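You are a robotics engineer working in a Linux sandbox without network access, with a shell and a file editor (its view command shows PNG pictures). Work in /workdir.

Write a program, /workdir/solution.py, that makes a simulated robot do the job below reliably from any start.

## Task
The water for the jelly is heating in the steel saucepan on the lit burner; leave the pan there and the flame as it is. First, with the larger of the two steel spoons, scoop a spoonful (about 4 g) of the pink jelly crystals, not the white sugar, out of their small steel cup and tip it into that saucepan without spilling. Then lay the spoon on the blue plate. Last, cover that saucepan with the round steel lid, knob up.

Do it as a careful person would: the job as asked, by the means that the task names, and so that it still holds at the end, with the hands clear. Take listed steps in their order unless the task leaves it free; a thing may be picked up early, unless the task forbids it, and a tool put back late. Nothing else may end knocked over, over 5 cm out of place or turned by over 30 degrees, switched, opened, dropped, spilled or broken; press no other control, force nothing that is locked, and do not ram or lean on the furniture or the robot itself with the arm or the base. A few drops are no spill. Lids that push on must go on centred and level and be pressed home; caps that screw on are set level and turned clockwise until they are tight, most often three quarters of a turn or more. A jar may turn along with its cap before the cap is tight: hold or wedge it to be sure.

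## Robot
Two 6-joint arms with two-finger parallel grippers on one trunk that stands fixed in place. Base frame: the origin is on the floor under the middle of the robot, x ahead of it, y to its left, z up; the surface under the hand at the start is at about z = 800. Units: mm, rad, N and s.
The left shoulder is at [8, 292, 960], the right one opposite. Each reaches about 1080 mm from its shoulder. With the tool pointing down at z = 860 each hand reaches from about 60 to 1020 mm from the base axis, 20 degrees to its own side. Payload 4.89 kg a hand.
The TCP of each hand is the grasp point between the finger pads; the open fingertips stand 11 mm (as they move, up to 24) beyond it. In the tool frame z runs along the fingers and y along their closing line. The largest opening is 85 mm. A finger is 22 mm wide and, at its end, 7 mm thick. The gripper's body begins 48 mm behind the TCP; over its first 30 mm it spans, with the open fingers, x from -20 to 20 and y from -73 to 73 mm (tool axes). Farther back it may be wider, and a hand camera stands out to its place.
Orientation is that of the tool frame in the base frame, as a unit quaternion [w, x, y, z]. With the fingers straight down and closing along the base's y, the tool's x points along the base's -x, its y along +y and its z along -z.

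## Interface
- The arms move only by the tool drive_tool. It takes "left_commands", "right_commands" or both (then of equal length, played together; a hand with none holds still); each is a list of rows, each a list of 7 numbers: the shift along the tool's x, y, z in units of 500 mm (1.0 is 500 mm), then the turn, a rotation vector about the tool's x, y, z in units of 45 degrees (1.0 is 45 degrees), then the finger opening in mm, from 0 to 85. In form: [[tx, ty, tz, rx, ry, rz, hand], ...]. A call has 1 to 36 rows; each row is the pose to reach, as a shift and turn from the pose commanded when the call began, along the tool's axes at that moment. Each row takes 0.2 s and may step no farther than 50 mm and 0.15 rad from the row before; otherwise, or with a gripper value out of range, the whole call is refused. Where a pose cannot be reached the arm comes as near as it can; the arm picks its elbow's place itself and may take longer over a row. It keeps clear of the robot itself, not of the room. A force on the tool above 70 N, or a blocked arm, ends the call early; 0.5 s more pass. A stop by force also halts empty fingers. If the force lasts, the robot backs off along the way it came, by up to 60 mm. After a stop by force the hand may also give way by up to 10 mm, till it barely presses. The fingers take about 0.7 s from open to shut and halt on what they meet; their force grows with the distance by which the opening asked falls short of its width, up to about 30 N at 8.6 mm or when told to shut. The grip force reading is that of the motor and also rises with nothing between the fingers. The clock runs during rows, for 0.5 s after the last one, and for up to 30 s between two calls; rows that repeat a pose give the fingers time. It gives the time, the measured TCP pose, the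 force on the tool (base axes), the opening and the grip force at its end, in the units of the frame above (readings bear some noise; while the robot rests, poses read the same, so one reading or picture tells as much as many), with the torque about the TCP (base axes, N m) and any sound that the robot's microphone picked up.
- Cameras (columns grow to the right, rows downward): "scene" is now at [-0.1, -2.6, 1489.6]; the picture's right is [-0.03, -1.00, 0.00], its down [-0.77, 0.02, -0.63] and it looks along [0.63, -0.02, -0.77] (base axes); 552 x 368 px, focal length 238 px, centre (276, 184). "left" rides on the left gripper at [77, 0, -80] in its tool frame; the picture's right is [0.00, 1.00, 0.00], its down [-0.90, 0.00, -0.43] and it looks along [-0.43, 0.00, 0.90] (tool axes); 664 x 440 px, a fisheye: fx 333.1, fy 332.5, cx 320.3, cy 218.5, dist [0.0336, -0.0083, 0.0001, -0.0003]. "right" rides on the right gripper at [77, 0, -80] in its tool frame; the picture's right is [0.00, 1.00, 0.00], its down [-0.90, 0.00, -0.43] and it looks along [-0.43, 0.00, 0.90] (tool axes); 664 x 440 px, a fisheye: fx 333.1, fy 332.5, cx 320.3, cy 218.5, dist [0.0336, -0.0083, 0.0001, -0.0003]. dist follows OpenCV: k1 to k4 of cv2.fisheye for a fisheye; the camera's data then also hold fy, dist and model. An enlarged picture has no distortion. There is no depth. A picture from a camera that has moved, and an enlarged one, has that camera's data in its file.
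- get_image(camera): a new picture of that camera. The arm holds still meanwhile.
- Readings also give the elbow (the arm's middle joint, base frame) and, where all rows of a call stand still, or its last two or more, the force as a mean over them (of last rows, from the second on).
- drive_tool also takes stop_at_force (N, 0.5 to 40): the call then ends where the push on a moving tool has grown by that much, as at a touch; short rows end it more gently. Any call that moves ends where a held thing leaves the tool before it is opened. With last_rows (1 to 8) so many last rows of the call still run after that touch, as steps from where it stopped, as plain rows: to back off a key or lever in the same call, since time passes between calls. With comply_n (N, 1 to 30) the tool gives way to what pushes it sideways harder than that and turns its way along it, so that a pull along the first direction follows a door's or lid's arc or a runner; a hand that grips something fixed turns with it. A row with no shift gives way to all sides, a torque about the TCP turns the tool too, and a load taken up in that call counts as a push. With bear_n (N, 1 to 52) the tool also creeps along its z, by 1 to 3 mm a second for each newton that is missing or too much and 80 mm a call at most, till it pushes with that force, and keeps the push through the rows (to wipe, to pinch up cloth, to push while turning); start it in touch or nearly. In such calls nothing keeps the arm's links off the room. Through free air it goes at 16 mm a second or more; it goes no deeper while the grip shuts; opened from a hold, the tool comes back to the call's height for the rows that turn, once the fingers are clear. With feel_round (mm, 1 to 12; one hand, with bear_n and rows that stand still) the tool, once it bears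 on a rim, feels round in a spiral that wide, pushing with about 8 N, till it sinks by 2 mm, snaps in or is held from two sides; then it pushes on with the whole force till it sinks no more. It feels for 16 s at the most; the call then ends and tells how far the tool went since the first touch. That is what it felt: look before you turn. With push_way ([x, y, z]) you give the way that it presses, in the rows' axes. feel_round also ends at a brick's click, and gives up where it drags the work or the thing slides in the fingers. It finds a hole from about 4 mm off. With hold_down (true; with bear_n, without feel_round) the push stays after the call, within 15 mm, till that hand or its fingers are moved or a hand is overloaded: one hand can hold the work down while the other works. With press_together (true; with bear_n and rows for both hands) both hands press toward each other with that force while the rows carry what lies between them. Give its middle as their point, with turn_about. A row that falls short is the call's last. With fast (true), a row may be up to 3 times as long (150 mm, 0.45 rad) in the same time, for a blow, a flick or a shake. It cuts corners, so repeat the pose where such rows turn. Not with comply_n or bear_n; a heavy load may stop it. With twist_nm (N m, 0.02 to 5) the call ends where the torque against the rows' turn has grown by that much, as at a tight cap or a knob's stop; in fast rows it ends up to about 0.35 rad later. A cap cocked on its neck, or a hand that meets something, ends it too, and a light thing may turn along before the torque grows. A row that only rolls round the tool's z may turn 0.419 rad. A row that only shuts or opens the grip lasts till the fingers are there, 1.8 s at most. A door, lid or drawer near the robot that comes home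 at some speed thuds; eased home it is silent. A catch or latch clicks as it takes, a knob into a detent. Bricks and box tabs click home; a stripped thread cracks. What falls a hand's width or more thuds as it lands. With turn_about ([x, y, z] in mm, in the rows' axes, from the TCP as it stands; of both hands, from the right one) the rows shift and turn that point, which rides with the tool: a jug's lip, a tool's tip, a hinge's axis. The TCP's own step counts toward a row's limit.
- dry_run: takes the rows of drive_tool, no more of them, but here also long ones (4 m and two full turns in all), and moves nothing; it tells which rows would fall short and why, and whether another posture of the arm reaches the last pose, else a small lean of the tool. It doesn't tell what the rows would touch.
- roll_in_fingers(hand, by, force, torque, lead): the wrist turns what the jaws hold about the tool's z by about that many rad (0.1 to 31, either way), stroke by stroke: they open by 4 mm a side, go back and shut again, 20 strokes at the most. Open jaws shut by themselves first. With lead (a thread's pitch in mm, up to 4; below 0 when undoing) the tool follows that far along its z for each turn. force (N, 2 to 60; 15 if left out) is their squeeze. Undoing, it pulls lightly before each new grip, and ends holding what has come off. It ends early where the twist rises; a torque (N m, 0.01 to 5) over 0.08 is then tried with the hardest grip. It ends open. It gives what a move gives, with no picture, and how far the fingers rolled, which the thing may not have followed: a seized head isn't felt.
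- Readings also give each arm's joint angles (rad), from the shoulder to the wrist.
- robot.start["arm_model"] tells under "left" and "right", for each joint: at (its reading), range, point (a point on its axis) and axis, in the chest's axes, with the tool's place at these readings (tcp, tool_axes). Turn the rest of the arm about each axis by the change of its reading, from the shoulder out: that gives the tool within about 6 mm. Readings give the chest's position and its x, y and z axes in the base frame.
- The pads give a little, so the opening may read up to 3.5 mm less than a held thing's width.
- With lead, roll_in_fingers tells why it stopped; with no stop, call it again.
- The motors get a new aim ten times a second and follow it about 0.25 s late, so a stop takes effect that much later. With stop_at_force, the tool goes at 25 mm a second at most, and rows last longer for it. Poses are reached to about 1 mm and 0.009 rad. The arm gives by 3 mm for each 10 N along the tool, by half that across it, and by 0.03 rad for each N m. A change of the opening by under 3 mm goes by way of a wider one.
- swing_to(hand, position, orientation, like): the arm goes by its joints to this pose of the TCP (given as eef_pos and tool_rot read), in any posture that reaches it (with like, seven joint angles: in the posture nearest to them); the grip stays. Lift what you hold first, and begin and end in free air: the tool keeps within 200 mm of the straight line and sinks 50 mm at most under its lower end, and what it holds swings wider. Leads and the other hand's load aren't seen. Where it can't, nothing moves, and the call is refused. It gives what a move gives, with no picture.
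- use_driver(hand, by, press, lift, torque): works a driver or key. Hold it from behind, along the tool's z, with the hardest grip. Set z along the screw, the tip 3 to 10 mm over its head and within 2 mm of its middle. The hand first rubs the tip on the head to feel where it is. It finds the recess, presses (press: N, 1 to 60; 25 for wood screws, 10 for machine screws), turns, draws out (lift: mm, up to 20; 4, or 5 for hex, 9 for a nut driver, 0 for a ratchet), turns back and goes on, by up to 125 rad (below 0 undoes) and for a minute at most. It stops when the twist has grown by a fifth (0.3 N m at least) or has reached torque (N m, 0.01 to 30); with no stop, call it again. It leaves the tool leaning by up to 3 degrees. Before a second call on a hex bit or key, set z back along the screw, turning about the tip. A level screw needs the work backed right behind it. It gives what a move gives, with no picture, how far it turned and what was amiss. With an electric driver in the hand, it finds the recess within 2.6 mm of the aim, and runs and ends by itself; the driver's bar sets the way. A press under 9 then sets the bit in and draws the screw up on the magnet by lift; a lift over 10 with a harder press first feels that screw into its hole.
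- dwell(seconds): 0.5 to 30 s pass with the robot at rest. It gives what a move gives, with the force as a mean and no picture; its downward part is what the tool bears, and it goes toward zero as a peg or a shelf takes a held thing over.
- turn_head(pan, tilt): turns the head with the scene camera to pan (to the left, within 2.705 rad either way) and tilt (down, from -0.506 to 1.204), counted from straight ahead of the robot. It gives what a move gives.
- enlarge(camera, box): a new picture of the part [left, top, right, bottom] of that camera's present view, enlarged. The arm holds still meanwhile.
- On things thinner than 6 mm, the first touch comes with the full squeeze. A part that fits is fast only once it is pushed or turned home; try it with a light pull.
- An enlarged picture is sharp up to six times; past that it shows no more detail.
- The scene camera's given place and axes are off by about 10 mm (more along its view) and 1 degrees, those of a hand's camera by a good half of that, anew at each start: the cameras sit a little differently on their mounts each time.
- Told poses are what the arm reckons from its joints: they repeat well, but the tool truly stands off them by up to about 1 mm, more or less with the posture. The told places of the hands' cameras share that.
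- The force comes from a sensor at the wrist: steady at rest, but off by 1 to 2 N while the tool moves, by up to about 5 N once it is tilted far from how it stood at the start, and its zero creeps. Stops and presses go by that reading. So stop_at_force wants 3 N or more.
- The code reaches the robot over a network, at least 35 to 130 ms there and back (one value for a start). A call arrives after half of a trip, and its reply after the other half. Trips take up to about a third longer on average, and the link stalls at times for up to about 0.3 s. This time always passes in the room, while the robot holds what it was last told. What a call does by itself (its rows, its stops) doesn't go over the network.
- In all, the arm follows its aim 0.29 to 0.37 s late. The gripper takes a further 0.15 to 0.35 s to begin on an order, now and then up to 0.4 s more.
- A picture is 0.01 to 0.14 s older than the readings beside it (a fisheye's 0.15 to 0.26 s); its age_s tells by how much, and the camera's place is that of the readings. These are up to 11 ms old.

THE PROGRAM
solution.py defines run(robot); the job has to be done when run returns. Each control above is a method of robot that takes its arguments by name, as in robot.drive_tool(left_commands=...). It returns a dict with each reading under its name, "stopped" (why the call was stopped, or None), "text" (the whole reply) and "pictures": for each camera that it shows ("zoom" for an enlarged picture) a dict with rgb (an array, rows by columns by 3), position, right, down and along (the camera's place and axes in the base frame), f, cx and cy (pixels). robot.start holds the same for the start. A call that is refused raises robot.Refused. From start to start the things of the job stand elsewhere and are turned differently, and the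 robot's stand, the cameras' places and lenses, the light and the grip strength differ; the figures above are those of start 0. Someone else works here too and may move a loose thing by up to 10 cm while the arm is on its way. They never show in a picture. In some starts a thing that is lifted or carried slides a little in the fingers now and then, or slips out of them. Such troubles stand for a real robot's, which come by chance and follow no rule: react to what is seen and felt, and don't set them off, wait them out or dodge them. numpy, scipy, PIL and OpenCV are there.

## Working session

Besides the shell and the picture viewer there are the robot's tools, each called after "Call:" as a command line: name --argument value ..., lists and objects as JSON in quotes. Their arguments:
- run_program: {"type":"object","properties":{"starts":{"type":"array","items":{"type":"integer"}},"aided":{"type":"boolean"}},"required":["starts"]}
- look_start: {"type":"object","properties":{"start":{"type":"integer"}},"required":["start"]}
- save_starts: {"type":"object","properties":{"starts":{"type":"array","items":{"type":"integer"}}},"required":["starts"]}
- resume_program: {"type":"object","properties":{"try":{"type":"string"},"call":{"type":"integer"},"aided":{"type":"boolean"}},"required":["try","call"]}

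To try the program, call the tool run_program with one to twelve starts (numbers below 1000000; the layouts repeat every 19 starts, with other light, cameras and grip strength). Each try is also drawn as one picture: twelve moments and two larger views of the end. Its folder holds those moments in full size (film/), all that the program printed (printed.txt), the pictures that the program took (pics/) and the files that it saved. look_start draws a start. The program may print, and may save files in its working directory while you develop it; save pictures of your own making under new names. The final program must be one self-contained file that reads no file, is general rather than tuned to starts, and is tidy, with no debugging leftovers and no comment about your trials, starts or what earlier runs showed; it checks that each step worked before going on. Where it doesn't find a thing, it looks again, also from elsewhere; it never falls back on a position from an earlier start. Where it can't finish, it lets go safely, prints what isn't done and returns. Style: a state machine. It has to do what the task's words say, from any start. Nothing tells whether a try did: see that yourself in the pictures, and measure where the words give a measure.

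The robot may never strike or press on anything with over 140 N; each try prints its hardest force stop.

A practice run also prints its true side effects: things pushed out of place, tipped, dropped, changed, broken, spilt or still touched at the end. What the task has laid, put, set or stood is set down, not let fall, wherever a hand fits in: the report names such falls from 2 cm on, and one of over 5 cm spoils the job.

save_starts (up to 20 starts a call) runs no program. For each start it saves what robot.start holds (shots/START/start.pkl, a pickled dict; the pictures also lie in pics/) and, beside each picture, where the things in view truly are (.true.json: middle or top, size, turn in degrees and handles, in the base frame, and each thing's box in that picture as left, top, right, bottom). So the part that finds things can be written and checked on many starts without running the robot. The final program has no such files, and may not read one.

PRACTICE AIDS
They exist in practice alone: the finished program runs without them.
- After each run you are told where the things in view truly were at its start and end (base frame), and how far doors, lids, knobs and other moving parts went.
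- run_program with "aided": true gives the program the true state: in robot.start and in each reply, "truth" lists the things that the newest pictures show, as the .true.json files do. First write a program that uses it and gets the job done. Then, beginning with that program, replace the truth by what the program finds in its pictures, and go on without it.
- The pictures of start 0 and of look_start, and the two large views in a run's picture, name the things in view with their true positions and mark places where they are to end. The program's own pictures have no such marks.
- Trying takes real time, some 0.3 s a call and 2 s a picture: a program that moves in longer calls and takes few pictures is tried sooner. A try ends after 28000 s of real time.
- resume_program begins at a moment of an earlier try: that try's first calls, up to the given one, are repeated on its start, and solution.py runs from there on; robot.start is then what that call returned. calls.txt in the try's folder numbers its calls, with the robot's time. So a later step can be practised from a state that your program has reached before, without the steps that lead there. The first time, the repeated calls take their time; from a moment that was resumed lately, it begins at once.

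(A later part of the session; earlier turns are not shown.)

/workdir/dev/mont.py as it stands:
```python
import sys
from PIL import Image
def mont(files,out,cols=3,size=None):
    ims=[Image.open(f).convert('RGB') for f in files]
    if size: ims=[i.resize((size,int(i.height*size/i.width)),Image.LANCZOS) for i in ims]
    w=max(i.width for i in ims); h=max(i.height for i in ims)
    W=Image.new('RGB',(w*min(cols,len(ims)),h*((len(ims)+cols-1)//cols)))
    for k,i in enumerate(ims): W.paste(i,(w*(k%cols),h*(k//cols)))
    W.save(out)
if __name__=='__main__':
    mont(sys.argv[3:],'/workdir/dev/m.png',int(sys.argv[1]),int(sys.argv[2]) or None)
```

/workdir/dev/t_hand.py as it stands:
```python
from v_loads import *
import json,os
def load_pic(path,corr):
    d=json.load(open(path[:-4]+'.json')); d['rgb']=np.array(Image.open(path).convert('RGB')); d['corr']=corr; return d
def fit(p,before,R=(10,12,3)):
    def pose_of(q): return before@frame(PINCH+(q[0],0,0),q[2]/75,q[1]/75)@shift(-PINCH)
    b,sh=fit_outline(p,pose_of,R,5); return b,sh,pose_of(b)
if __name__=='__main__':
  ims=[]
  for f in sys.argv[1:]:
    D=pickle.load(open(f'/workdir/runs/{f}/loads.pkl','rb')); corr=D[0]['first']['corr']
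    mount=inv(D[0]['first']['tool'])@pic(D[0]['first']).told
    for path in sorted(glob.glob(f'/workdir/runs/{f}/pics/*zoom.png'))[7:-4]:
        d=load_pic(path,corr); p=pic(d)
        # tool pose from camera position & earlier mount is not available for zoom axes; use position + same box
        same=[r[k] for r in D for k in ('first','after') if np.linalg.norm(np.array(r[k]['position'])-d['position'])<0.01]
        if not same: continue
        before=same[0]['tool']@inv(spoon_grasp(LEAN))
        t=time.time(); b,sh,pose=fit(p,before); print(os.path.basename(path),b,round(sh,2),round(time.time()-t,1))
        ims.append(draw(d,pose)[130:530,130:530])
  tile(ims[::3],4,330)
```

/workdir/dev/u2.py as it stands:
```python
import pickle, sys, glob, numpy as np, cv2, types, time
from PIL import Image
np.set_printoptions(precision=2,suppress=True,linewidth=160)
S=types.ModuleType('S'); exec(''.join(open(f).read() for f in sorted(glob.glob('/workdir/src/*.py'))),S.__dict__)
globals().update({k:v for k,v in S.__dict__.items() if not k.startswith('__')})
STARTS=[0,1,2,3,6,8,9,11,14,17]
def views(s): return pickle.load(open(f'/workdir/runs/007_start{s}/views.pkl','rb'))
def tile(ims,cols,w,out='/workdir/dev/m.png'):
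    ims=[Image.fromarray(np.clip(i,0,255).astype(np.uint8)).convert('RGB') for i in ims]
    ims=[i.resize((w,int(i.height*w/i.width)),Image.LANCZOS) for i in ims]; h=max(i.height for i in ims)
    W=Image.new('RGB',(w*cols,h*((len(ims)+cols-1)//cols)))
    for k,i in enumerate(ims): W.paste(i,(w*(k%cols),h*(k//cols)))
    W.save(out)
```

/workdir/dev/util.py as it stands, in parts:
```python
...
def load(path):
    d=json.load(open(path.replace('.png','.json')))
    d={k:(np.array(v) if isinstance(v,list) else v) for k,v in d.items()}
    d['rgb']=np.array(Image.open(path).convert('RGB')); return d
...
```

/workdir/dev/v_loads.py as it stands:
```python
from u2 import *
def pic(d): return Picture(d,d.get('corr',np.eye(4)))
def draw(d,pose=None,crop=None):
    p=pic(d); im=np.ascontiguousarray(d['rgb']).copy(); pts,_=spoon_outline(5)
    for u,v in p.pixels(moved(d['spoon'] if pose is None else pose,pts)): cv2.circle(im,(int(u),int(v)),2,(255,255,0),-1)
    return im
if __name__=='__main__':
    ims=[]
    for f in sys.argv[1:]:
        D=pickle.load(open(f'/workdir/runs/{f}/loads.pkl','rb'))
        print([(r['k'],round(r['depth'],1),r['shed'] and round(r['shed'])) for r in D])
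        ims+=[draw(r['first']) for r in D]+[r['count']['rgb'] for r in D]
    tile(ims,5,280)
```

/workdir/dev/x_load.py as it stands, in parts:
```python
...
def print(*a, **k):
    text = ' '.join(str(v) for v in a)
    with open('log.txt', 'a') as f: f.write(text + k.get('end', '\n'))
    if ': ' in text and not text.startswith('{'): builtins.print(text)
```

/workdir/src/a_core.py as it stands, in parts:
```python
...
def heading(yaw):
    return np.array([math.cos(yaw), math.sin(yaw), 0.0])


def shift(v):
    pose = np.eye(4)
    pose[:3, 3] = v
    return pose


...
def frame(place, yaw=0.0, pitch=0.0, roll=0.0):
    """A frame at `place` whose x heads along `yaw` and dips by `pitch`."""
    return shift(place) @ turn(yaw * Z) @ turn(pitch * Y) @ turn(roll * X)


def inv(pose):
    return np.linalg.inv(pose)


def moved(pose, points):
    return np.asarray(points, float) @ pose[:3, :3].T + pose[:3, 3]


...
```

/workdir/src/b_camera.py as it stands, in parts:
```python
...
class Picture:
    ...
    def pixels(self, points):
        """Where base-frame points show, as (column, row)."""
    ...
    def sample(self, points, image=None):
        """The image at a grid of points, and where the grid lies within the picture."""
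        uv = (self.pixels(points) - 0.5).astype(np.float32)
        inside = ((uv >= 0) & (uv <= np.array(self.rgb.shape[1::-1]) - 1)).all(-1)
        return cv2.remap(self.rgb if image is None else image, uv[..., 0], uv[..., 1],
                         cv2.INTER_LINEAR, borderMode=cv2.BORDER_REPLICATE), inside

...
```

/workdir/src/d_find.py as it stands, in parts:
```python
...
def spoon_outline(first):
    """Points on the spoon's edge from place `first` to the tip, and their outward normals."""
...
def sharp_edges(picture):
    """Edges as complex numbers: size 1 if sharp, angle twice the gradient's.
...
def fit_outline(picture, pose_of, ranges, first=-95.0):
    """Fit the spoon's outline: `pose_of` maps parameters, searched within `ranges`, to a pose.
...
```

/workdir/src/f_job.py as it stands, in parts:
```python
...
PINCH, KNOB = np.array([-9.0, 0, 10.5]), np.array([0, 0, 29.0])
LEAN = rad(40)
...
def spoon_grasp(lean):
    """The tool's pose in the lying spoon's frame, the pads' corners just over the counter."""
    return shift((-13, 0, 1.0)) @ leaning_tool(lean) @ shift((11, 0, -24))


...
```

Call:
run_program --starts '[21,22,23,26]' --aided true

```text
start 21: the program ran to its end; ended at 257 s after 116 calls; force stops 0; side effects: spilled 3 ml or g; spoon was dropped, not set down; something was spilt; picture: runs/010_start21/film.png
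truly, at the start (base frame, mm): steel spoon middle [440.0, -112.0, 809.0], turned -11.0 degrees; steel cup of jelly crystals middle [515.0, 89.0, 821.0], turned 121.0 degrees; steel saucepan middle [797.0, 6.0, 970.0], turned 175.0 degrees; side plate middle [535.0, -320.0, 810.0], turned 73.0 degrees; saucepan lid middle [504.0, 361.0, 816.0], turned -59.0 degrees
truly, at the end (base frame, mm): steel spoon middle [554.0, -55.0, 809.0], turned 70.0 degrees; steel cup of jelly crystals middle [515.0, 89.0, 821.0], turned 121.0 degrees; steel saucepan middle [797.0, 6.0, 970.0], turned 175.0 degrees; side plate middle [535.0, -320.0, 810.0], turned 73.0 degrees; saucepan lid middle [504.0, 361.0, 816.0], turned -59.0 degrees; left burner knob middle [679.0, 3.0, 856.0], turned to 90.0 degrees (shut 0.0, open 140.0); round cake mould middle [745.0, 315.0, 829.0], turned -90.0 degrees; pan support middle [858.0, 4.0, 901.0], turned -90.0 degrees; burner head middle [858.0, 4.0, 884.0], turned -90.0 degrees; drip tray middle [858.0, 4.0, 884.0], turned -90.0 degrees
truly, parts that move: left burner knob turns from 0 (shut) to 140 (open) degrees: 90 at the start, 90 to 90 on the way, 90 at the end; right burner knob turns from 0 (shut) to 140 (open) degrees: 0 at the start, 0 to 0 on the way, 0 at the end; right crockery cupboard door turns from 0 (shut) to 108 (open) degrees: 0 at the start, 0 to 0 on the way, 0 at the end
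take_spoon: the fingers missed the spoon
scoop: the spoon is not in the fingers as it was
take_spoon: the spoon is not where it was
take_spoon: the spoon is not where it was
take_spoon: the spoon is not where it was
Not done: a; b; c

start 22: the program ran to its end; ended at 210 s after 90 calls; force stops 0; side effects: spilled 5 ml or g; something was spilt; picture: runs/010_start22/film.png
truly, at the start (base frame, mm): steel spoon middle [491.0, -31.0, 809.0], turned 15.0 degrees; steel cup of jelly crystals middle [466.0, 97.0, 821.0], turned 178.0 degrees; steel saucepan middle [747.0, 6.0, 970.0], turned 175.0 degrees; side plate middle [424.0, -254.0, 810.0], turned -41.0 degrees; saucepan lid middle [465.0, 424.0, 816.0], turned 54.0 degrees
truly, at the end (base frame, mm): steel spoon middle [452.0, 32.0, 843.0], turned 79.0 degrees; steel cup of jelly crystals middle [466.0, 97.0, 821.0], turned 178.0 degrees; steel saucepan middle [747.0, 6.0, 970.0], turned 175.0 degrees; side plate middle [424.0, -254.0, 810.0], turned -41.0 degrees; saucepan lid middle [465.0, 424.0, 816.0], turned 54.0 degrees; left burner knob middle [629.0, 3.0, 856.0], turned to 90.0 degrees (shut 0.0, open 140.0); pan support middle [808.0, 4.0, 901.0], turned -90.0 degrees; burner head middle [808.0, 4.0, 884.0], turned -90.0 degrees; drip tray middle [808.0, 4.0, 884.0], turned -90.0 degrees; gas stove middle [805.0, -188.0, 845.0], turned -90.0 degrees; right burner knob middle [629.0, -352.0, 856.0], turned to 0.0 degrees (shut 0.0, open 140.0); round cake mould middle [695.0, 315.0, 829.0], turned -90.0 degrees; steel cup of sugar middle [875.0, 255.0, 821.0], turned -90.0 degrees; pan support middle [806.0, -351.0, 901.0], turned -90.0 degrees; blue measuring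 spoon middle [470.0, -526.0, 808.0], turned -90.0 degrees; burner head middle [806.0, -351.0, 884.0], turned -90.0 degrees
truly, parts that move: left burner knob turns from 0 (shut) to 140 (open) degrees: 90 at the start, 90 to 90 on the way, 90 at the end; right burner knob turns from 0 (shut) to 140 (open) degrees: 0 at the start, 0 to 0 on the way, 0 at the end; right crockery cupboard door turns from 0 (shut) to 108 (open) degrees: 0 at the start, 0 to 0 on the way, 0 at the end
scoop: right arm: stopped in row 11 (right hand): the held thing left the tool; the commanded pose is now the measured one
take_spoon: the spoon is not where it was
take_spoon: the spoon is not where it was
take_spoon: the spoon is not where it was
take_spoon: the spoon is not where it was
Not done: a; b; c

start 23: the program ran to its end; ended at 270 s after 123 calls; force stops 0; side effects: spilled 17 ml or g; spoon is still touched; something was spilt; picture: runs/010_start23/film.png
truly, at the start (base frame, mm): steel spoon middle [557.0, -11.0, 809.0], turned -32.0 degrees; steel cup of jelly crystals middle [573.0, 217.0, 821.0], turned -103.0 degrees; steel saucepan middle [797.0, 56.0, 970.0], turned 175.0 degrees; side plate middle [499.0, -240.0, 810.0], turned -79.0 degrees; saucepan lid middle [518.0, 388.0, 816.0], turned -108.0 degrees
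truly, at the end (base frame, mm): steel spoon middle [378.0, -500.0, 1224.0], turned -180.0 degrees; steel cup of jelly crystals middle [573.0, 217.0, 821.0], turned -103.0 degrees; steel saucepan middle [797.0, 56.0, 970.0], turned 175.0 degrees; side plate middle [499.0, -240.0, 810.0], turned -79.0 degrees; saucepan lid middle [518.0, 388.0, 816.0], turned -108.0 degrees; left burner knob middle [679.0, 53.0, 856.0], turned to 90.0 degrees (shut 0.0, open 140.0); right burner knob middle [679.0, -302.0, 856.0], turned to 0.0 degrees (shut 0.0, open 140.0); gas stove middle [855.0, -138.0, 845.0], turned -90.0 degrees; pan support middle [858.0, 54.0, 901.0], turned -90.0 degrees; burner head middle [858.0, 54.0, 884.0], turned -90.0 degrees; drip tray middle [858.0, 54.0, 884.0], turned -90.0 degrees; pan support middle [856.0, -301.0, 901.0], turned -90.0 degrees; burner head middle [856.0, -301.0, 884.0], turned -90.0 degrees; drip tray middle [856.0, -301.0, 884.0], turned -90.0 degrees; blue measuring spoon middle [520.0, -476.0, 808.0], turned -90.0 degrees
truly, parts that move: left burner knob turns from 0 (shut) to 140 (open) degrees: 90 at the start, 90 to 90 on the way, 90 at the end; right burner knob turns from 0 (shut) to 140 (open) degrees: 0 at the start, 0 to 0 on the way, 0 at the end; right crockery cupboard door turns from 0 (shut) to 108 (open) degrees: 0 at the start, 0 to 0 on the way, 0 at the end
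Not done: a; b; c

start 26: the program ran to its end; ended at 108 s after 48 calls; force stops 0; side effects: none; picture: runs/010_start26/film.png
truly, at the start (base frame, mm): steel spoon middle [523.0, 26.0, 809.0], turned 159.0 degrees; steel cup of jelly crystals middle [466.0, 154.0, 821.0], turned -177.0 degrees; steel saucepan middle [797.0, 56.0, 970.0], turned 175.0 degrees; side plate middle [544.0, -244.0, 810.0], turned 174.0 degrees; saucepan lid middle [565.0, 309.0, 816.0], turned -91.0 degrees; left burner knob middle [679.0, 53.0, 856.0], turned to 90.0 degrees (shut 0.0, open 140.0)
truly, at the end (base frame, mm): steel spoon middle [523.0, 26.0, 809.0], turned 159.0 degrees; steel cup of jelly crystals middle [466.0, 154.0, 821.0], turned -177.0 degrees; steel saucepan middle [797.0, 56.0, 970.0], turned 175.0 degrees; side plate middle [544.0, -244.0, 810.0], turned 174.0 degrees; saucepan lid middle [565.0, 309.0, 816.0], turned -91.0 degrees
truly, parts that move: left burner knob turns from 0 (shut) to 140 (open) degrees: 90 at the start, 90 to 90 on the way, 90 at the end; right burner knob turns from 0 (shut) to 140 (open) degrees: 0 at the start, 0 to 0 on the way, 0 at the end
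take_spoon: right arm: no clear way
take_spoon: right arm: no clear way
take_spoon: right arm: no clear way
take_spoon: right arm: no clear way
Not done: a; b; c
```

```bash
cd /workdir/runs; for s in 21 22; do echo "== $s"; cut -c1-200 010_start$s/log.txt | tail -n +5; done; cut -c1-200 010_start26/log.txt | sed -n 3,7p
```

```text
== 21
[take_spoon] spoon [ 440.3 -114.6  800. ] -11.2 0.98
spoon [ 441.5 -113.3  800. ] -11.1 0.86
gripped 40.0 0.0 [-2.6  3.3  1.4]
take_spoon: the fingers missed the spoon
[recover] [survey] {'cup': (0.72, array([520.,  88.])), 'plate': (0.73, array([ 532., -322.])), 'lid': (0.79, array([494., 358.])), 'spoon': (0.83, array([ 494., -170.]))}
[resume] [take_spoon] spoon [ 492.6 -167.9  800. ] -13.6 0.8
spoon [ 495.3 -167.5  800. ] -17.2 0.74
gripped 40.0 8.2 [-3.4  3.8  1.5]
in hand [-0.4 -7.7 -3.8] 0.65 8.2
[scoop] measure cup 0.86 [517.2  88.3 841.5] [-2.8  0.3  0. ] 0.21
in hand [-0.5 10.4  0.2] 0.64 7.9
measure cup 0.82 [516.3  88.1 841.5] [-0.8 -0.2  0. ] 0.05
[weigh] [scoop] measure cup 0.87 [516.1  87.6 841.5] [-0.2 -0.5  0. ] 0.12
in hand [ -0.6 -12.   -1. ] 0.52 7.6
measure cup 0.69 [517.3  88.  841.5] [1.3 0.4 0. ] 0.04
[weigh] [scoop] measure cup 0.93 [517.2  88.  841.5] [-0.1 -0.   0. ] 0.18
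in hand [-0.7  7.2  2.5] 0.32 2.3
scoop: the spoon is not in the fingers as it was
[recover] [survey] {'cup': (0.75, array([508.,  90.])), 'plate': (0.72, array([ 534., -326.])), 'lid': (0.8, array([494., 362.])), 'spoon': (0.7, array([546., -52.]))}
[resume] [take_spoon] spoon [549.6 -63.2 800. ] -103.9 0.53
take_spoon: the spoon is not where it was
[recover] [survey] {'cup': (0.71, array([508.,  84.])), 'plate': (0.71, array([ 532., -326.])), 'lid': (0.79, array([496., 358.])), 'spoon': (0.68, array([544., -70.]))}
[resume] [take_spoon] spoon [548.6 -78.  800. ] -100.1 0.45
take_spoon: the spoon is not where it was
[recover] [survey] {'cup': (0.72, array([518.,  84.])), 'plate': (0.72, array([ 534., -326.])), 'lid': (0.79, array([496., 358.])), 'spoon': (0.67, array([550., -56.]))}
[resume] [take_spoon] spoon [549.3 -76.8 800. ] -99.8 0.47
take_spoon: the spoon is not where it was
[give_up] Not done: a; b; c
== 22
[take_spoon] spoon [489.9 -32.5 800. ] 15.9 0.96
spoon [491.  -31.7 800. ] 15.9 0.9
gripped 40.0 8.4 [-1.7  0.  -0.8]
in hand [-0.5 -2.2 -0.2] 0.69 8.4
[scoop] measure cup 0.92 [464.3  95.8 841.5] [-1.  -0.6  0. ] 0.24
in hand [-10.4  12.7   1. ] 0.86 7.2
measure cup 0.87 [464.6  96.9 841.5] [0.3 1.1 0. ] 0.05
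[weigh] [scoop] measure cup 0.87 [464.6  96.5 841.5] [ 0.1 -0.4  0. ] 0.2
in hand [-13.7   5.4   0. ] 0.73 6.0
measure cup 0.85 [464.5  96.9 841.5] [-0.1  0.3  0. ] 0.07
scoop: right arm: stopped in row 11 (right hand): the held thing left the tool; the commanded pose is now the measured one
[recover] [survey] {'cup': (0.53, array([472.,  92.])), 'plate': (0.73, array([ 424., -260.])), 'lid': (0.84, array([472., 416.])), 'spoon': (0.61, array([456., -26.]))}
[resume] [take_spoon] spoon [443.8 -33.3 800. ] -97.2 0.43
take_spoon: the spoon is not where it was
[recover] [survey] {'cup': (0.55, array([472.,  92.])), 'plate': (0.73, array([ 428., -258.])), 'lid': (0.84, array([474., 416.])), 'spoon': (0.61, array([456., -26.]))}
[resume] [take_spoon] spoon [439.5 -26.4 800. ] -104.6 0.42
take_spoon: the spoon is not where it was
[recover] [survey] {'cup': (0.56, array([474.,  92.])), 'plate': (0.73, array([ 426., -258.])), 'lid': (0.85, array([474., 416.])), 'spoon': (0.59, array([456., -30.]))}
[resume] [take_spoon] spoon [437.6 -29.  800. ] -104.6 0.43
take_spoon: the spoon is not where it was
[recover] [survey] {'cup': (0.58, array([472.,  92.])), 'plate': (0.72, array([ 424., -260.])), 'lid': (0.84, array([472., 416.])), 'spoon': (0.6, array([456., -30.]))}
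[resume] [take_spoon] spoon [439.8 -23.3 800. ] -104.6 0.42
take_spoon: the spoon is not where it was
[give_up] Not done: a; b; c
[resume] [calibrate_right] view 1.0 view 1.0 view 1.0 view 1.0 calibrated [465.5 154.1 841.5] [ 1.   1.2 18.7] 0.15
measure pan 1.0 [867.7  50.4 991.5] [-8.3 -7.6  0. ] 0.91
[take_spoon] spoon [521.3  26.  800. ] 158.8 0.98
take_spoon: right arm: no clear way
[recover] [survey] {'cup': (0.77, array([466., 150.])), 'plate': (0.73, array([ 542., -248.])), 'lid': (0.85, array([566., 304.])), 'spoon': (0.87, array([518.,  26.]))}
```

View /workdir/runs/010_start22/film.png

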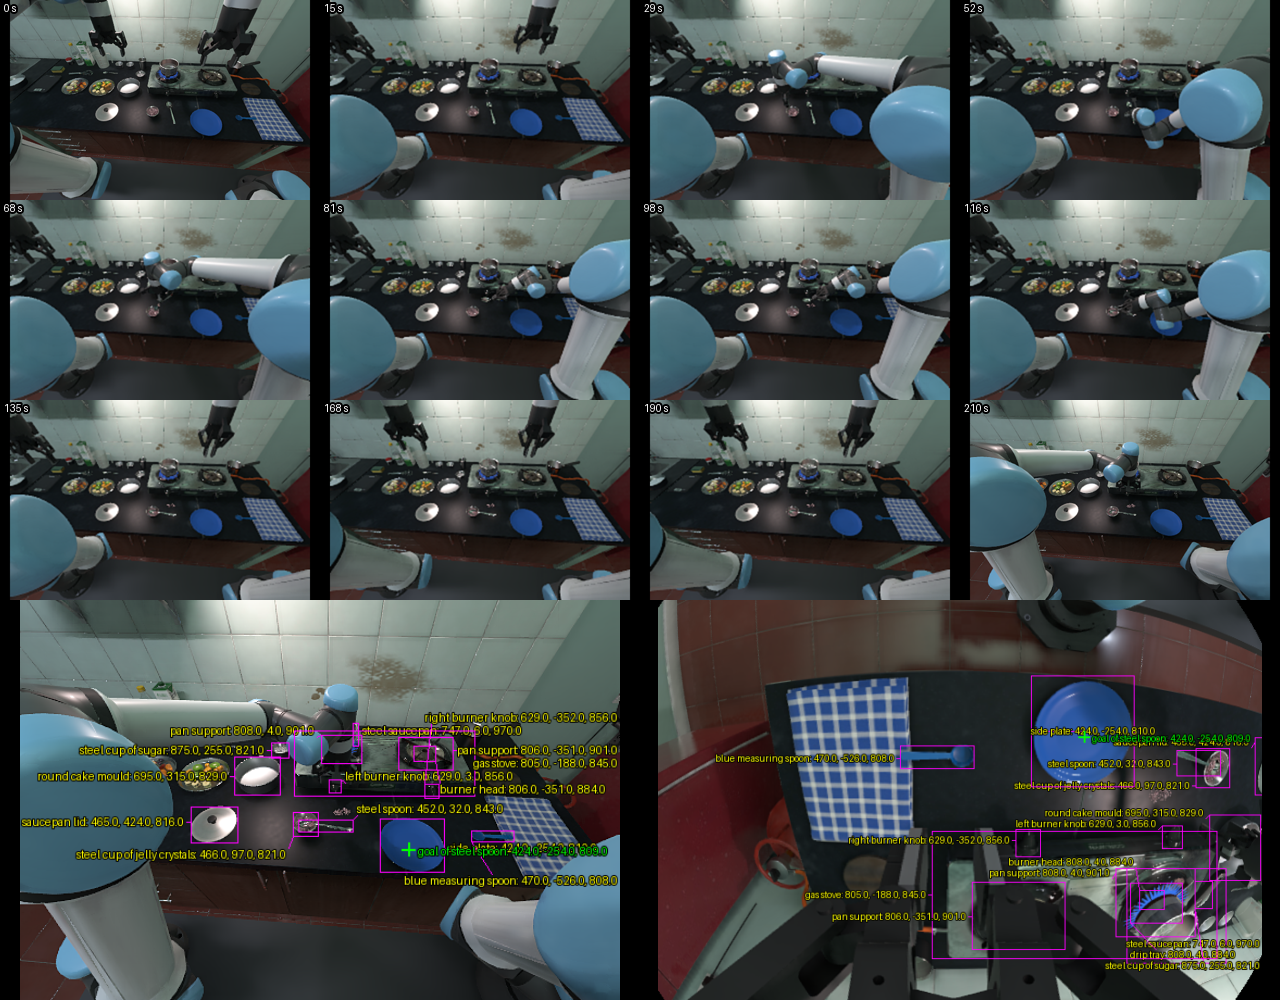

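```bash
cd /workdir/runs && ls 010_start21/pics/*.png 010_start22/pics/*.png | xargs -n1 basename | tr '\n' ' '; echo; cut -c1-150 010_start22/calls.txt | sed -n '20,60p' | tr '\n' ';'
```

```text
000_left.png 000_right.png 000_scene.png 002_right.png 005_left.png 009_right.png 013_zoom.png 015_zoom.png 019_zoom.png 021_zoom.png 024_zoom.png 026_zoom.png 030_zoom.png 042_right.png 045_left.png 049_zoom.png 053_zoom.png 059_zoom.png 063_zoom.png 064_zoom.png 067_zoom.png 071_zoom.png 080_zoom.png 083_zoom.png 084_zoom.png 086_zoom.png 090_zoom.png 095_zoom.png 103_zoom.png 105_zoom.png 106_zoom.png 111_right.png 114_left.png 117_zoom.png 121_right.png 123_left.png 127_zoom.png 130_right.png 133_left.png 136_zoom.png 142_zoom.png 144_zoom.png 000_left.png 000_right.png 000_scene.png 002_right.png 005_left.png 009_right.png 013_zoom.png 015_zoom.png 019_zoom.png 021_zoom.png 024_zoom.png 026_zoom.png 030_zoom.png 036_zoom.png 040_zoom.png 041_zoom.png 044_zoom.png 048_zoom.png 058_zoom.png 060_zoom.png 061_zoom.png 063_zoom.png 071_right.png 074_left.png 078_zoom.png 081_right.png 084_left.png 088_zoom.png 091_right.png 094_left.png 098_zoom.png 101_right.png 104_left.png 107_zoom.png 113_zoom.png 
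20 38.5 s drive_tool;21 38.5 s enlarge;22 44.8 s drive_tool;23 47.9 s drive_tool;24 48.0 s enlarge;25 49.0 s drive_tool;26 52.3 s drive_tool;27 54.0 s drive_tool;28 55.7 s drive_tool;29 55.8 s enlarge;30 62.0 s drive_tool;31 66.6 s drive_tool;32 66.7 s enlarge;33 66.8 s enlarge;34 68.4 s drive_tool;35 68.4 s enlarge;36 75.8 s drive_tool;37 78.6 s drive_tool;38 78.7 s enlarge;39 81.2 s drive_tool;40 84.2 s drive_tool;41 92.1 s drive_tool;42 93.2 s drive_tool;43 94.3 s drive_tool;44 97.6 s drive_tool;45 97.6 s enlarge;46 100.5 s drive_tool;47 100.6 s enlarge;48 100.6 s enlarge;49 102.5 s drive_tool;50 102.5 s enlarge;51 109.8 s drive_tool;52 113.2 s drive_tool;53 114.2 s dwell;54 116.3 s drive_tool;55 121.0 s drive_tool;56 121.1 s get_image;57 128.0 s drive_tool;58 128.0 s get_image;59 134.8 s drive_tool;60 137.1 s drive_tool;
```

```bash
cd /workdir/runs && A=010_start21/pics; B=010_start22/pics; python3 ../dev/mont.py 5 280 $A/030_zoom.png $A/049_zoom.png $A/053_zoom.png $A/059_zoom.png $A/064_zoom.png $A/071_zoom.png $A/080_zoom.png $A/084_zoom.png $A/095_zoom.png $A/106_zoom.png $B/036_zoom.png $B/041_zoom.png $B/048_zoom.png $B/058_zoom.png $B/061_zoom.png $B/078_zoom.png $A/117_zoom.png $A/136_zoom.png
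```

```text
(no output)
```

View /workdir/dev/m.png

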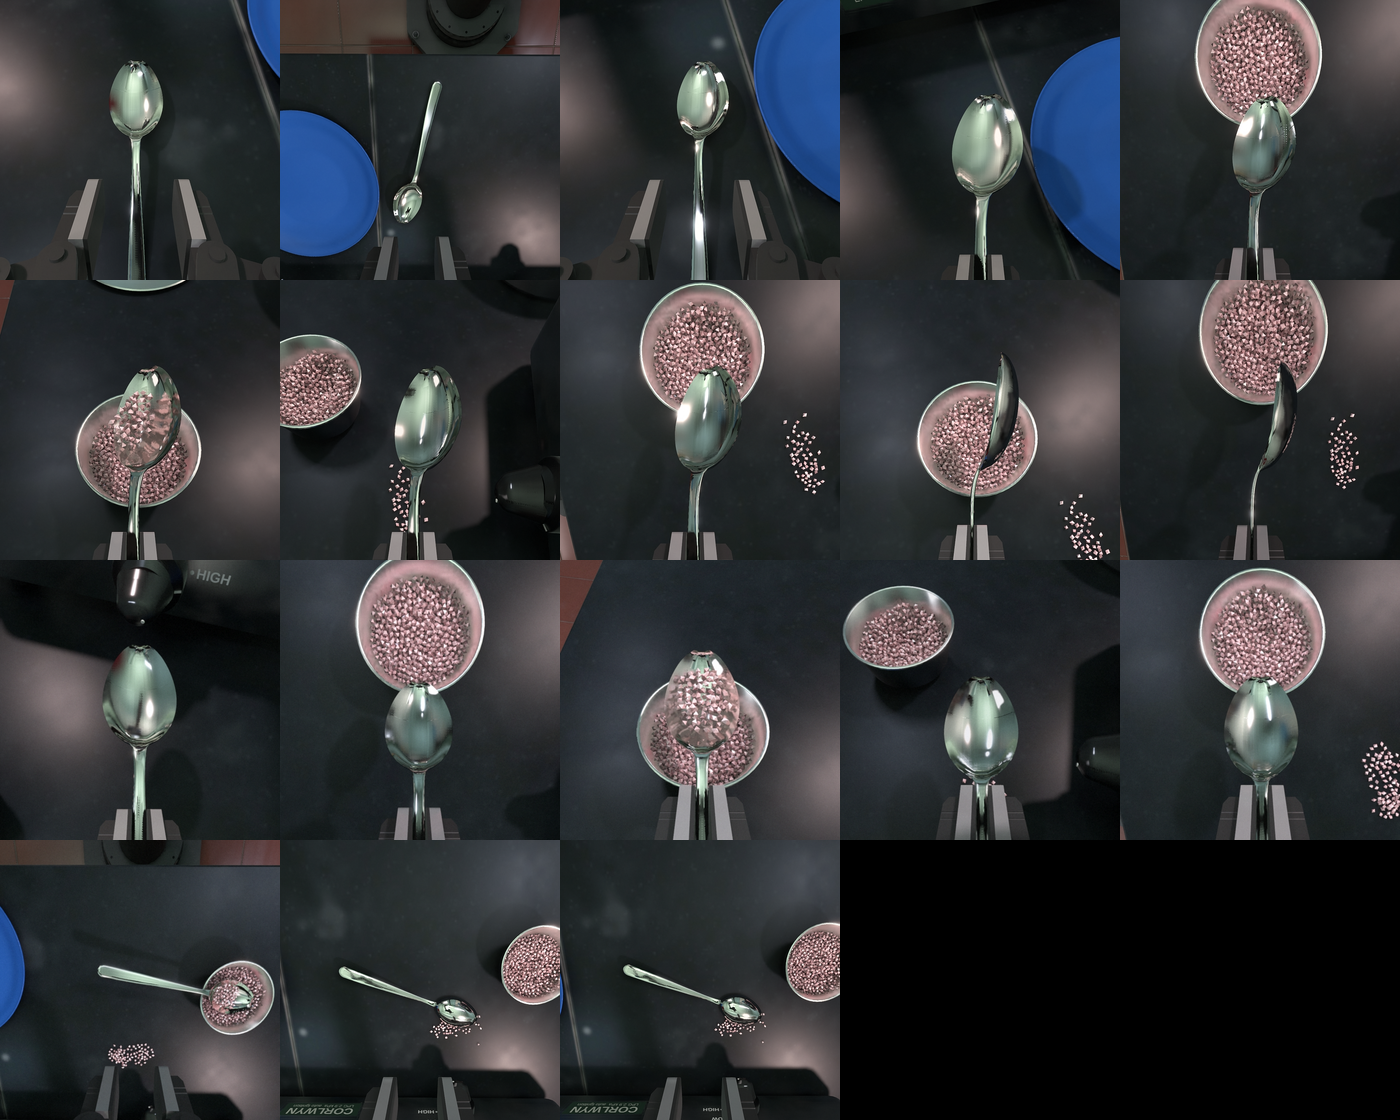

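```bash
cd /workdir/dev && cat > t_six.py <<'EOF'
from t_hand import *
from scipy.optimize import minimize
def score_fn(p,first=5):
    pts,nor=spoon_outline(first); E=sharp_edges(p); E=np.dstack([E.real,E.imag]).astype(np.float32)
    softs={b:cv2.GaussianBlur(E,(0,0),b)*math.hypot(1,b) for b in (1,3,6)}
    def sc(pose,b):
        pl=moved(pose,pts); al=(p.pixels(moved(pose,pts+np.cross(Z,nor)))-p.pixels(pl))@(1,1j); ac=-(al/abs(al))**2
        f=p.sample(pl[None],softs[b])[0][0]; return np.minimum(f[:,0]*ac.real+f[:,1]*ac.imag,1).mean()
    return sc
def six(p,before,n=12,seed=0):
    sc=score_fn(p); rng=np.random.default_rng(seed)
    po=lambda q: before@frame(PINCH+(q[0],q[5]*0.3,q[1]),q[2]/150,q[3]/75,q[4]/20)@shift(-PINCH)
    def po3(q): return before@frame(PINCH+(q[0],0,0),q[2]/75,q[1]/75)@shift(-PINCH)
    b,_=fit_outline(p,po3,(28,22,4),5); res=[]
    for k in range(n):
        dz=rng.uniform(-6,6); q=np.array([b[0],dz,b[2]*2,b[1]+dz,rng.uniform(-8,8)*(k>3),0])
        for bl in (6,3,1): q=minimize(lambda q:-sc(po(q),bl),q,method='Powell',options=dict(xtol=0.05,ftol=1e-3)).x
        res.append((sc(po(q),1),q))
    res.sort(key=lambda r:-r[0]); return [(round(s,2),np.round([q[0],q[1],np.degrees(q[3]/75),np.degrees(q[2]/150),np.degrees(q[4]/20),q[5]*.3],1)) for s,q in res[:3]],po(res[0][1])
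if __name__=='__main__':
  ims=[]
  for f,ns in (('010_start22',(36,41,48,58,61)),('010_start21',(59,64,71,80,84))):
    D=pickle.load(open(f'/workdir/runs/{f}/loads.pkl','rb')); corr=D[0]['first']['corr']
    mount=inv(D[0]['first']['tool'])@pic(D[0]['first']).told
    for n in ns:
        d=load_pic(f'/workdir/runs/{f}/pics/{n:03d}_zoom.png',corr); p=pic(d); before=p.told@inv(mount)@inv(spoon_grasp(LEAN))
        r,pose=six(p,before); print(f,n,'x z pitch yaw roll y',*[f'{s} {q}' for s,q in r]); ims.append(draw(d,pose)[120:,160:500])
  tile(ims,5,260)
EOF
python3 t_six.py; cut -c1-150 ../runs/010_start21/calls.txt | sed -n '20,36p' | tr '\n' ';'; ls ../runs/010_start21/film
```

```text
010_start22 36 x z pitch yaw roll y 0.87 [ 1.5 -2.6 -2.6  0.   2.4  0.3] 0.87 [ 1.5 -2.3 -2.5 -0.   2.5  0.3] 0.86 [ 1.4 -2.4 -2.6 -0.1  3.   0.4]
010_start22 41 x z pitch yaw roll y 0.81 [-9.4 -5.8  5.3  0.2  0.8  0.1] 0.81 [-9.4 -5.3  5.6  0.4  0.  -0.1] 0.81 [-9.5 -4.6  5.9  0.1  1.3  0.3]
010_start22 48 x z pitch yaw roll y 0.76 [-13.6  -8.3   1.8   0.6   0.   -0.5] 0.76 [-13.5  -8.    2.    0.6   0.6  -0.4] 0.75 [-13.7  -6.4   2.7   0.6   0.3  -0.4]
010_start22 58 x z pitch yaw roll y 0.84 [-25.9  -9.    4.8   1.1  -0.7  -0.7] 0.84 [-25.8  -9.2   4.7   1.   -0.2  -0.6] 0.82 [-26.1  -8.2   4.9   0.6   1.9  -0.2]
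010_start22 61 x z pitch yaw roll y 0.82 [-26.   -7.5   5.7   1.2  -1.4  -0.8] 0.82 [-25.9  -7.6   5.7   1.3  -2.1  -1. ] 0.81 [-25.9  -7.3   5.9   1.3  -2.   -1. ]
010_start21 59 x z pitch yaw roll y 0.89 [ -1.5   1.7  -0.4  -2.9 -10.6  -0.5] 0.88 [ -1.3   1.5  -0.4  -2.9 -10.5  -0.4] 0.88 [ -1.3   1.5  -0.4  -2.9 -10.4  -0.4]
010_start21 64 x z pitch yaw roll y 0.78 [ -1.8   1.8  -0.3  -4.2 -23.8  -1.3] 0.77 [ -1.2  -0.1  -1.3  -4.8 -22.7  -0.6] 0.77 [ -0.5  -2.9  -2.2  -5.2 -20.2  -0.2]
010_start21 71 x z pitch yaw roll y 0.73 [  0.6  -5.3  -3.6  -5.8 -24.3  -0.7] 0.72 [ -1.9   3.1  -0.2  -5.2 -27.   -1.2] 0.71 [ -2.    3.4   0.   -4.9 -27.7  -1.4]
010_start21 80 x z pitch yaw roll y 0.86 [ -1.3   0.2  -1.6  -5.6 -28.2  -1. ] 0.85 [ -1.4   0.6  -1.4  -5.6 -28.   -1. ] 0.84 [ -1.8   2.5  -0.5  -5.5 -28.5  -1.1]
010_start21 84 x z pitch yaw roll y 0.76 [ -1.6   1.3  -0.8  -5.9 -28.2  -0.8] 0.76 [ -1.8   2.   -0.5  -5.9 -28.4  -0.8] 0.69 [ -1.8   3.9   1.7  -6.  -28.2  -0.8]
20 40.2 s drive_tool;21 40.2 s enlarge;22 46.1 s drive_tool;23 47.2 s drive_tool;24 47.2 s enlarge;25 48.4 s drive_tool;26 51.5 s drive_tool;27 53.2 s drive_tool;28 54.2 s dwell;29 55.8 s drive_tool;30 57.3 s drive_tool;31 62.6 s drive_tool;32 63.7 s drive_tool;33 63.8 s get_image;34 70.6 s drive_tool;35 70.6 s get_image;36 77.3 s drive_tool;00_0s.png
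01_21s.png
02_37s.png
03_57s.png
04_77s.png
05_91s.png
06_114s.png
07_130s.png
08_160s.png
09_195s.png
10_222s.png
11_257s.png
```

View /workdir/dev/m.png

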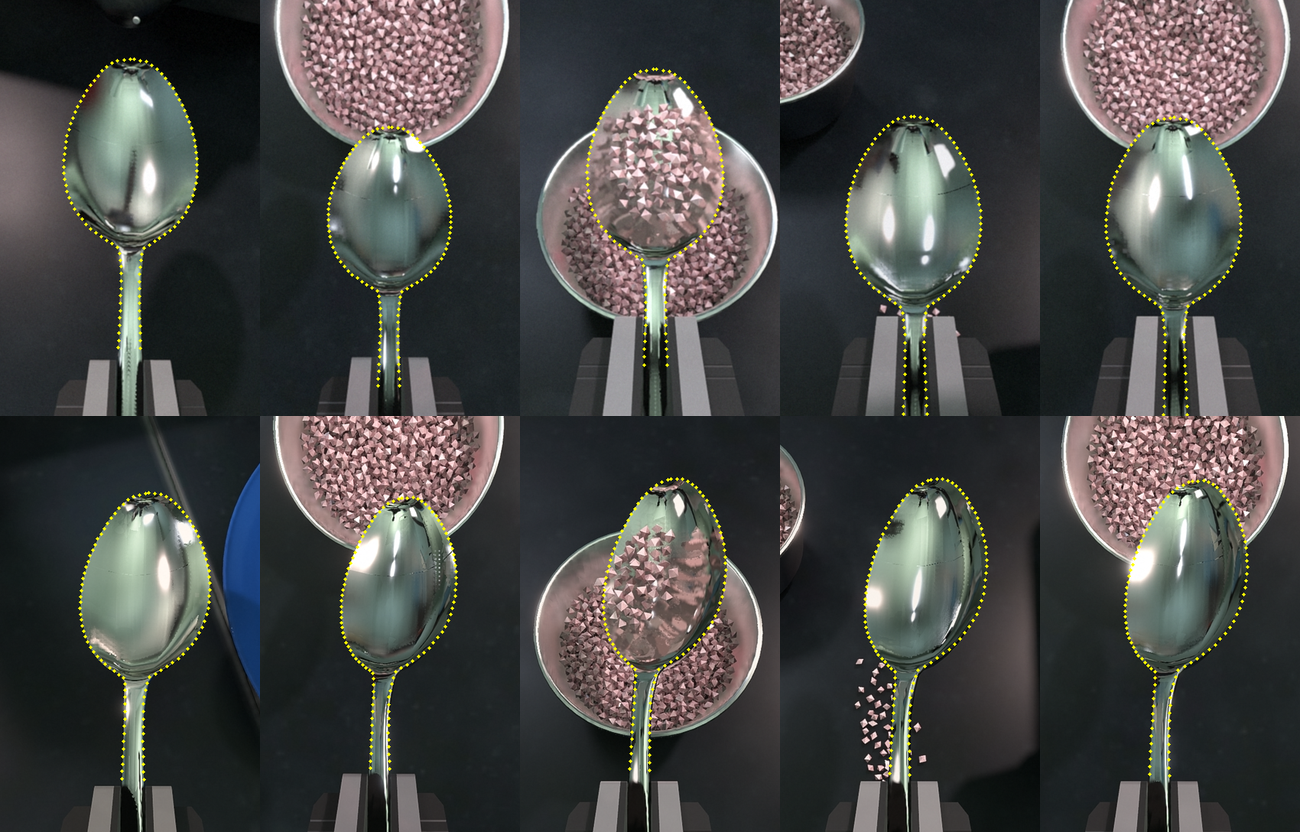

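```bash
cd /workdir/dev && cat > count.py <<'EOF'
from v_loads import *
def count(rec,show=False):
    p=pic(rec['count']); c=rec['zone']; h=heading(rec['yaw']); n=np.cross(Z,h)
    a,b=np.meshgrid(np.arange(-85,85,.2),np.arange(-42,42,.2))
    im,_=p.sample(c+2*Z+a[...,None]*h+b[...,None]*n); L=im[...,0]
    bg=cv2.morphologyEx(cv2.GaussianBlur(L,(0,0),2),cv2.MORPH_OPEN,np.ones((121,121),np.uint8)); bg=cv2.GaussianBlur(bg,(0,0),25)
    m=((L-bg>22)&(im[...,0]>1.08*im[...,1])|(L-bg>90)).astype(np.uint8)
    k,lab,st,cen=cv2.connectedComponentsWithStats(m); A=st[1:,4]*.04
    return A,im,m,cen[1:]
if __name__=='__main__':
    ims=[]
    for f in sys.argv[1:]:
        D=pickle.load(open(f'/workdir/runs/{f}/loads.pkl','rb'))
        for r in D:
            A,im,m,cen=count(r); A=A[A>1.5]; print(f,r['k'],round(r['depth'],1),r['shed'],len(A),round(A.sum()),np.sort(A).round()[:: max(1,len(A)//12)])
            s=r.get('second',r['first']); o=im.copy(); o[cv2.Canny(m*255,50,150)>0]=(0,255,0)
            ims.append(np.hstack([cv2.resize(r['first']['rgb'][130:480,200:470],(324,420)),cv2.resize(s['rgb'][130:480,200:470],(324,420)),im]))
    tile(ims,1,1100)
EOF
python3 count.py 010_start23 010_start22
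```

```text
010_start23 0 0.0 None 59 909 [ 6.  7.  7.  7.  7.  7.  8.  8.  8.  8.  9.  9.  9. 18. 46.]
010_start23 1 2.2 28.978253774112833 37 661 [ 3.  7.  7.  7.  8.  8.  9.  9. 11. 17. 32. 49. 78.]
010_start23 2 -1.7 None 17 214 [ 6.  7.  7.  8.  8.  8.  8.  8.  9.  9.  9. 10. 10. 10. 19. 22. 56.]
010_start23 3 3.8 24.94388381906782 38 547 [ 7.  7.  7.  7.  7.  8.  8.  8.  9. 10. 18. 25. 47.]
010_start23 4 -0.3 None 9 101 [ 6.  7.  7.  8.  8.  9. 10. 17. 28.]
010_start22 0 0.0 None 35 1082 [  7.   8.   8.   8.   9.   9.   9.   9.   9.  10.  10.  10.  10.  19.  20.  34. 137. 331.]
```

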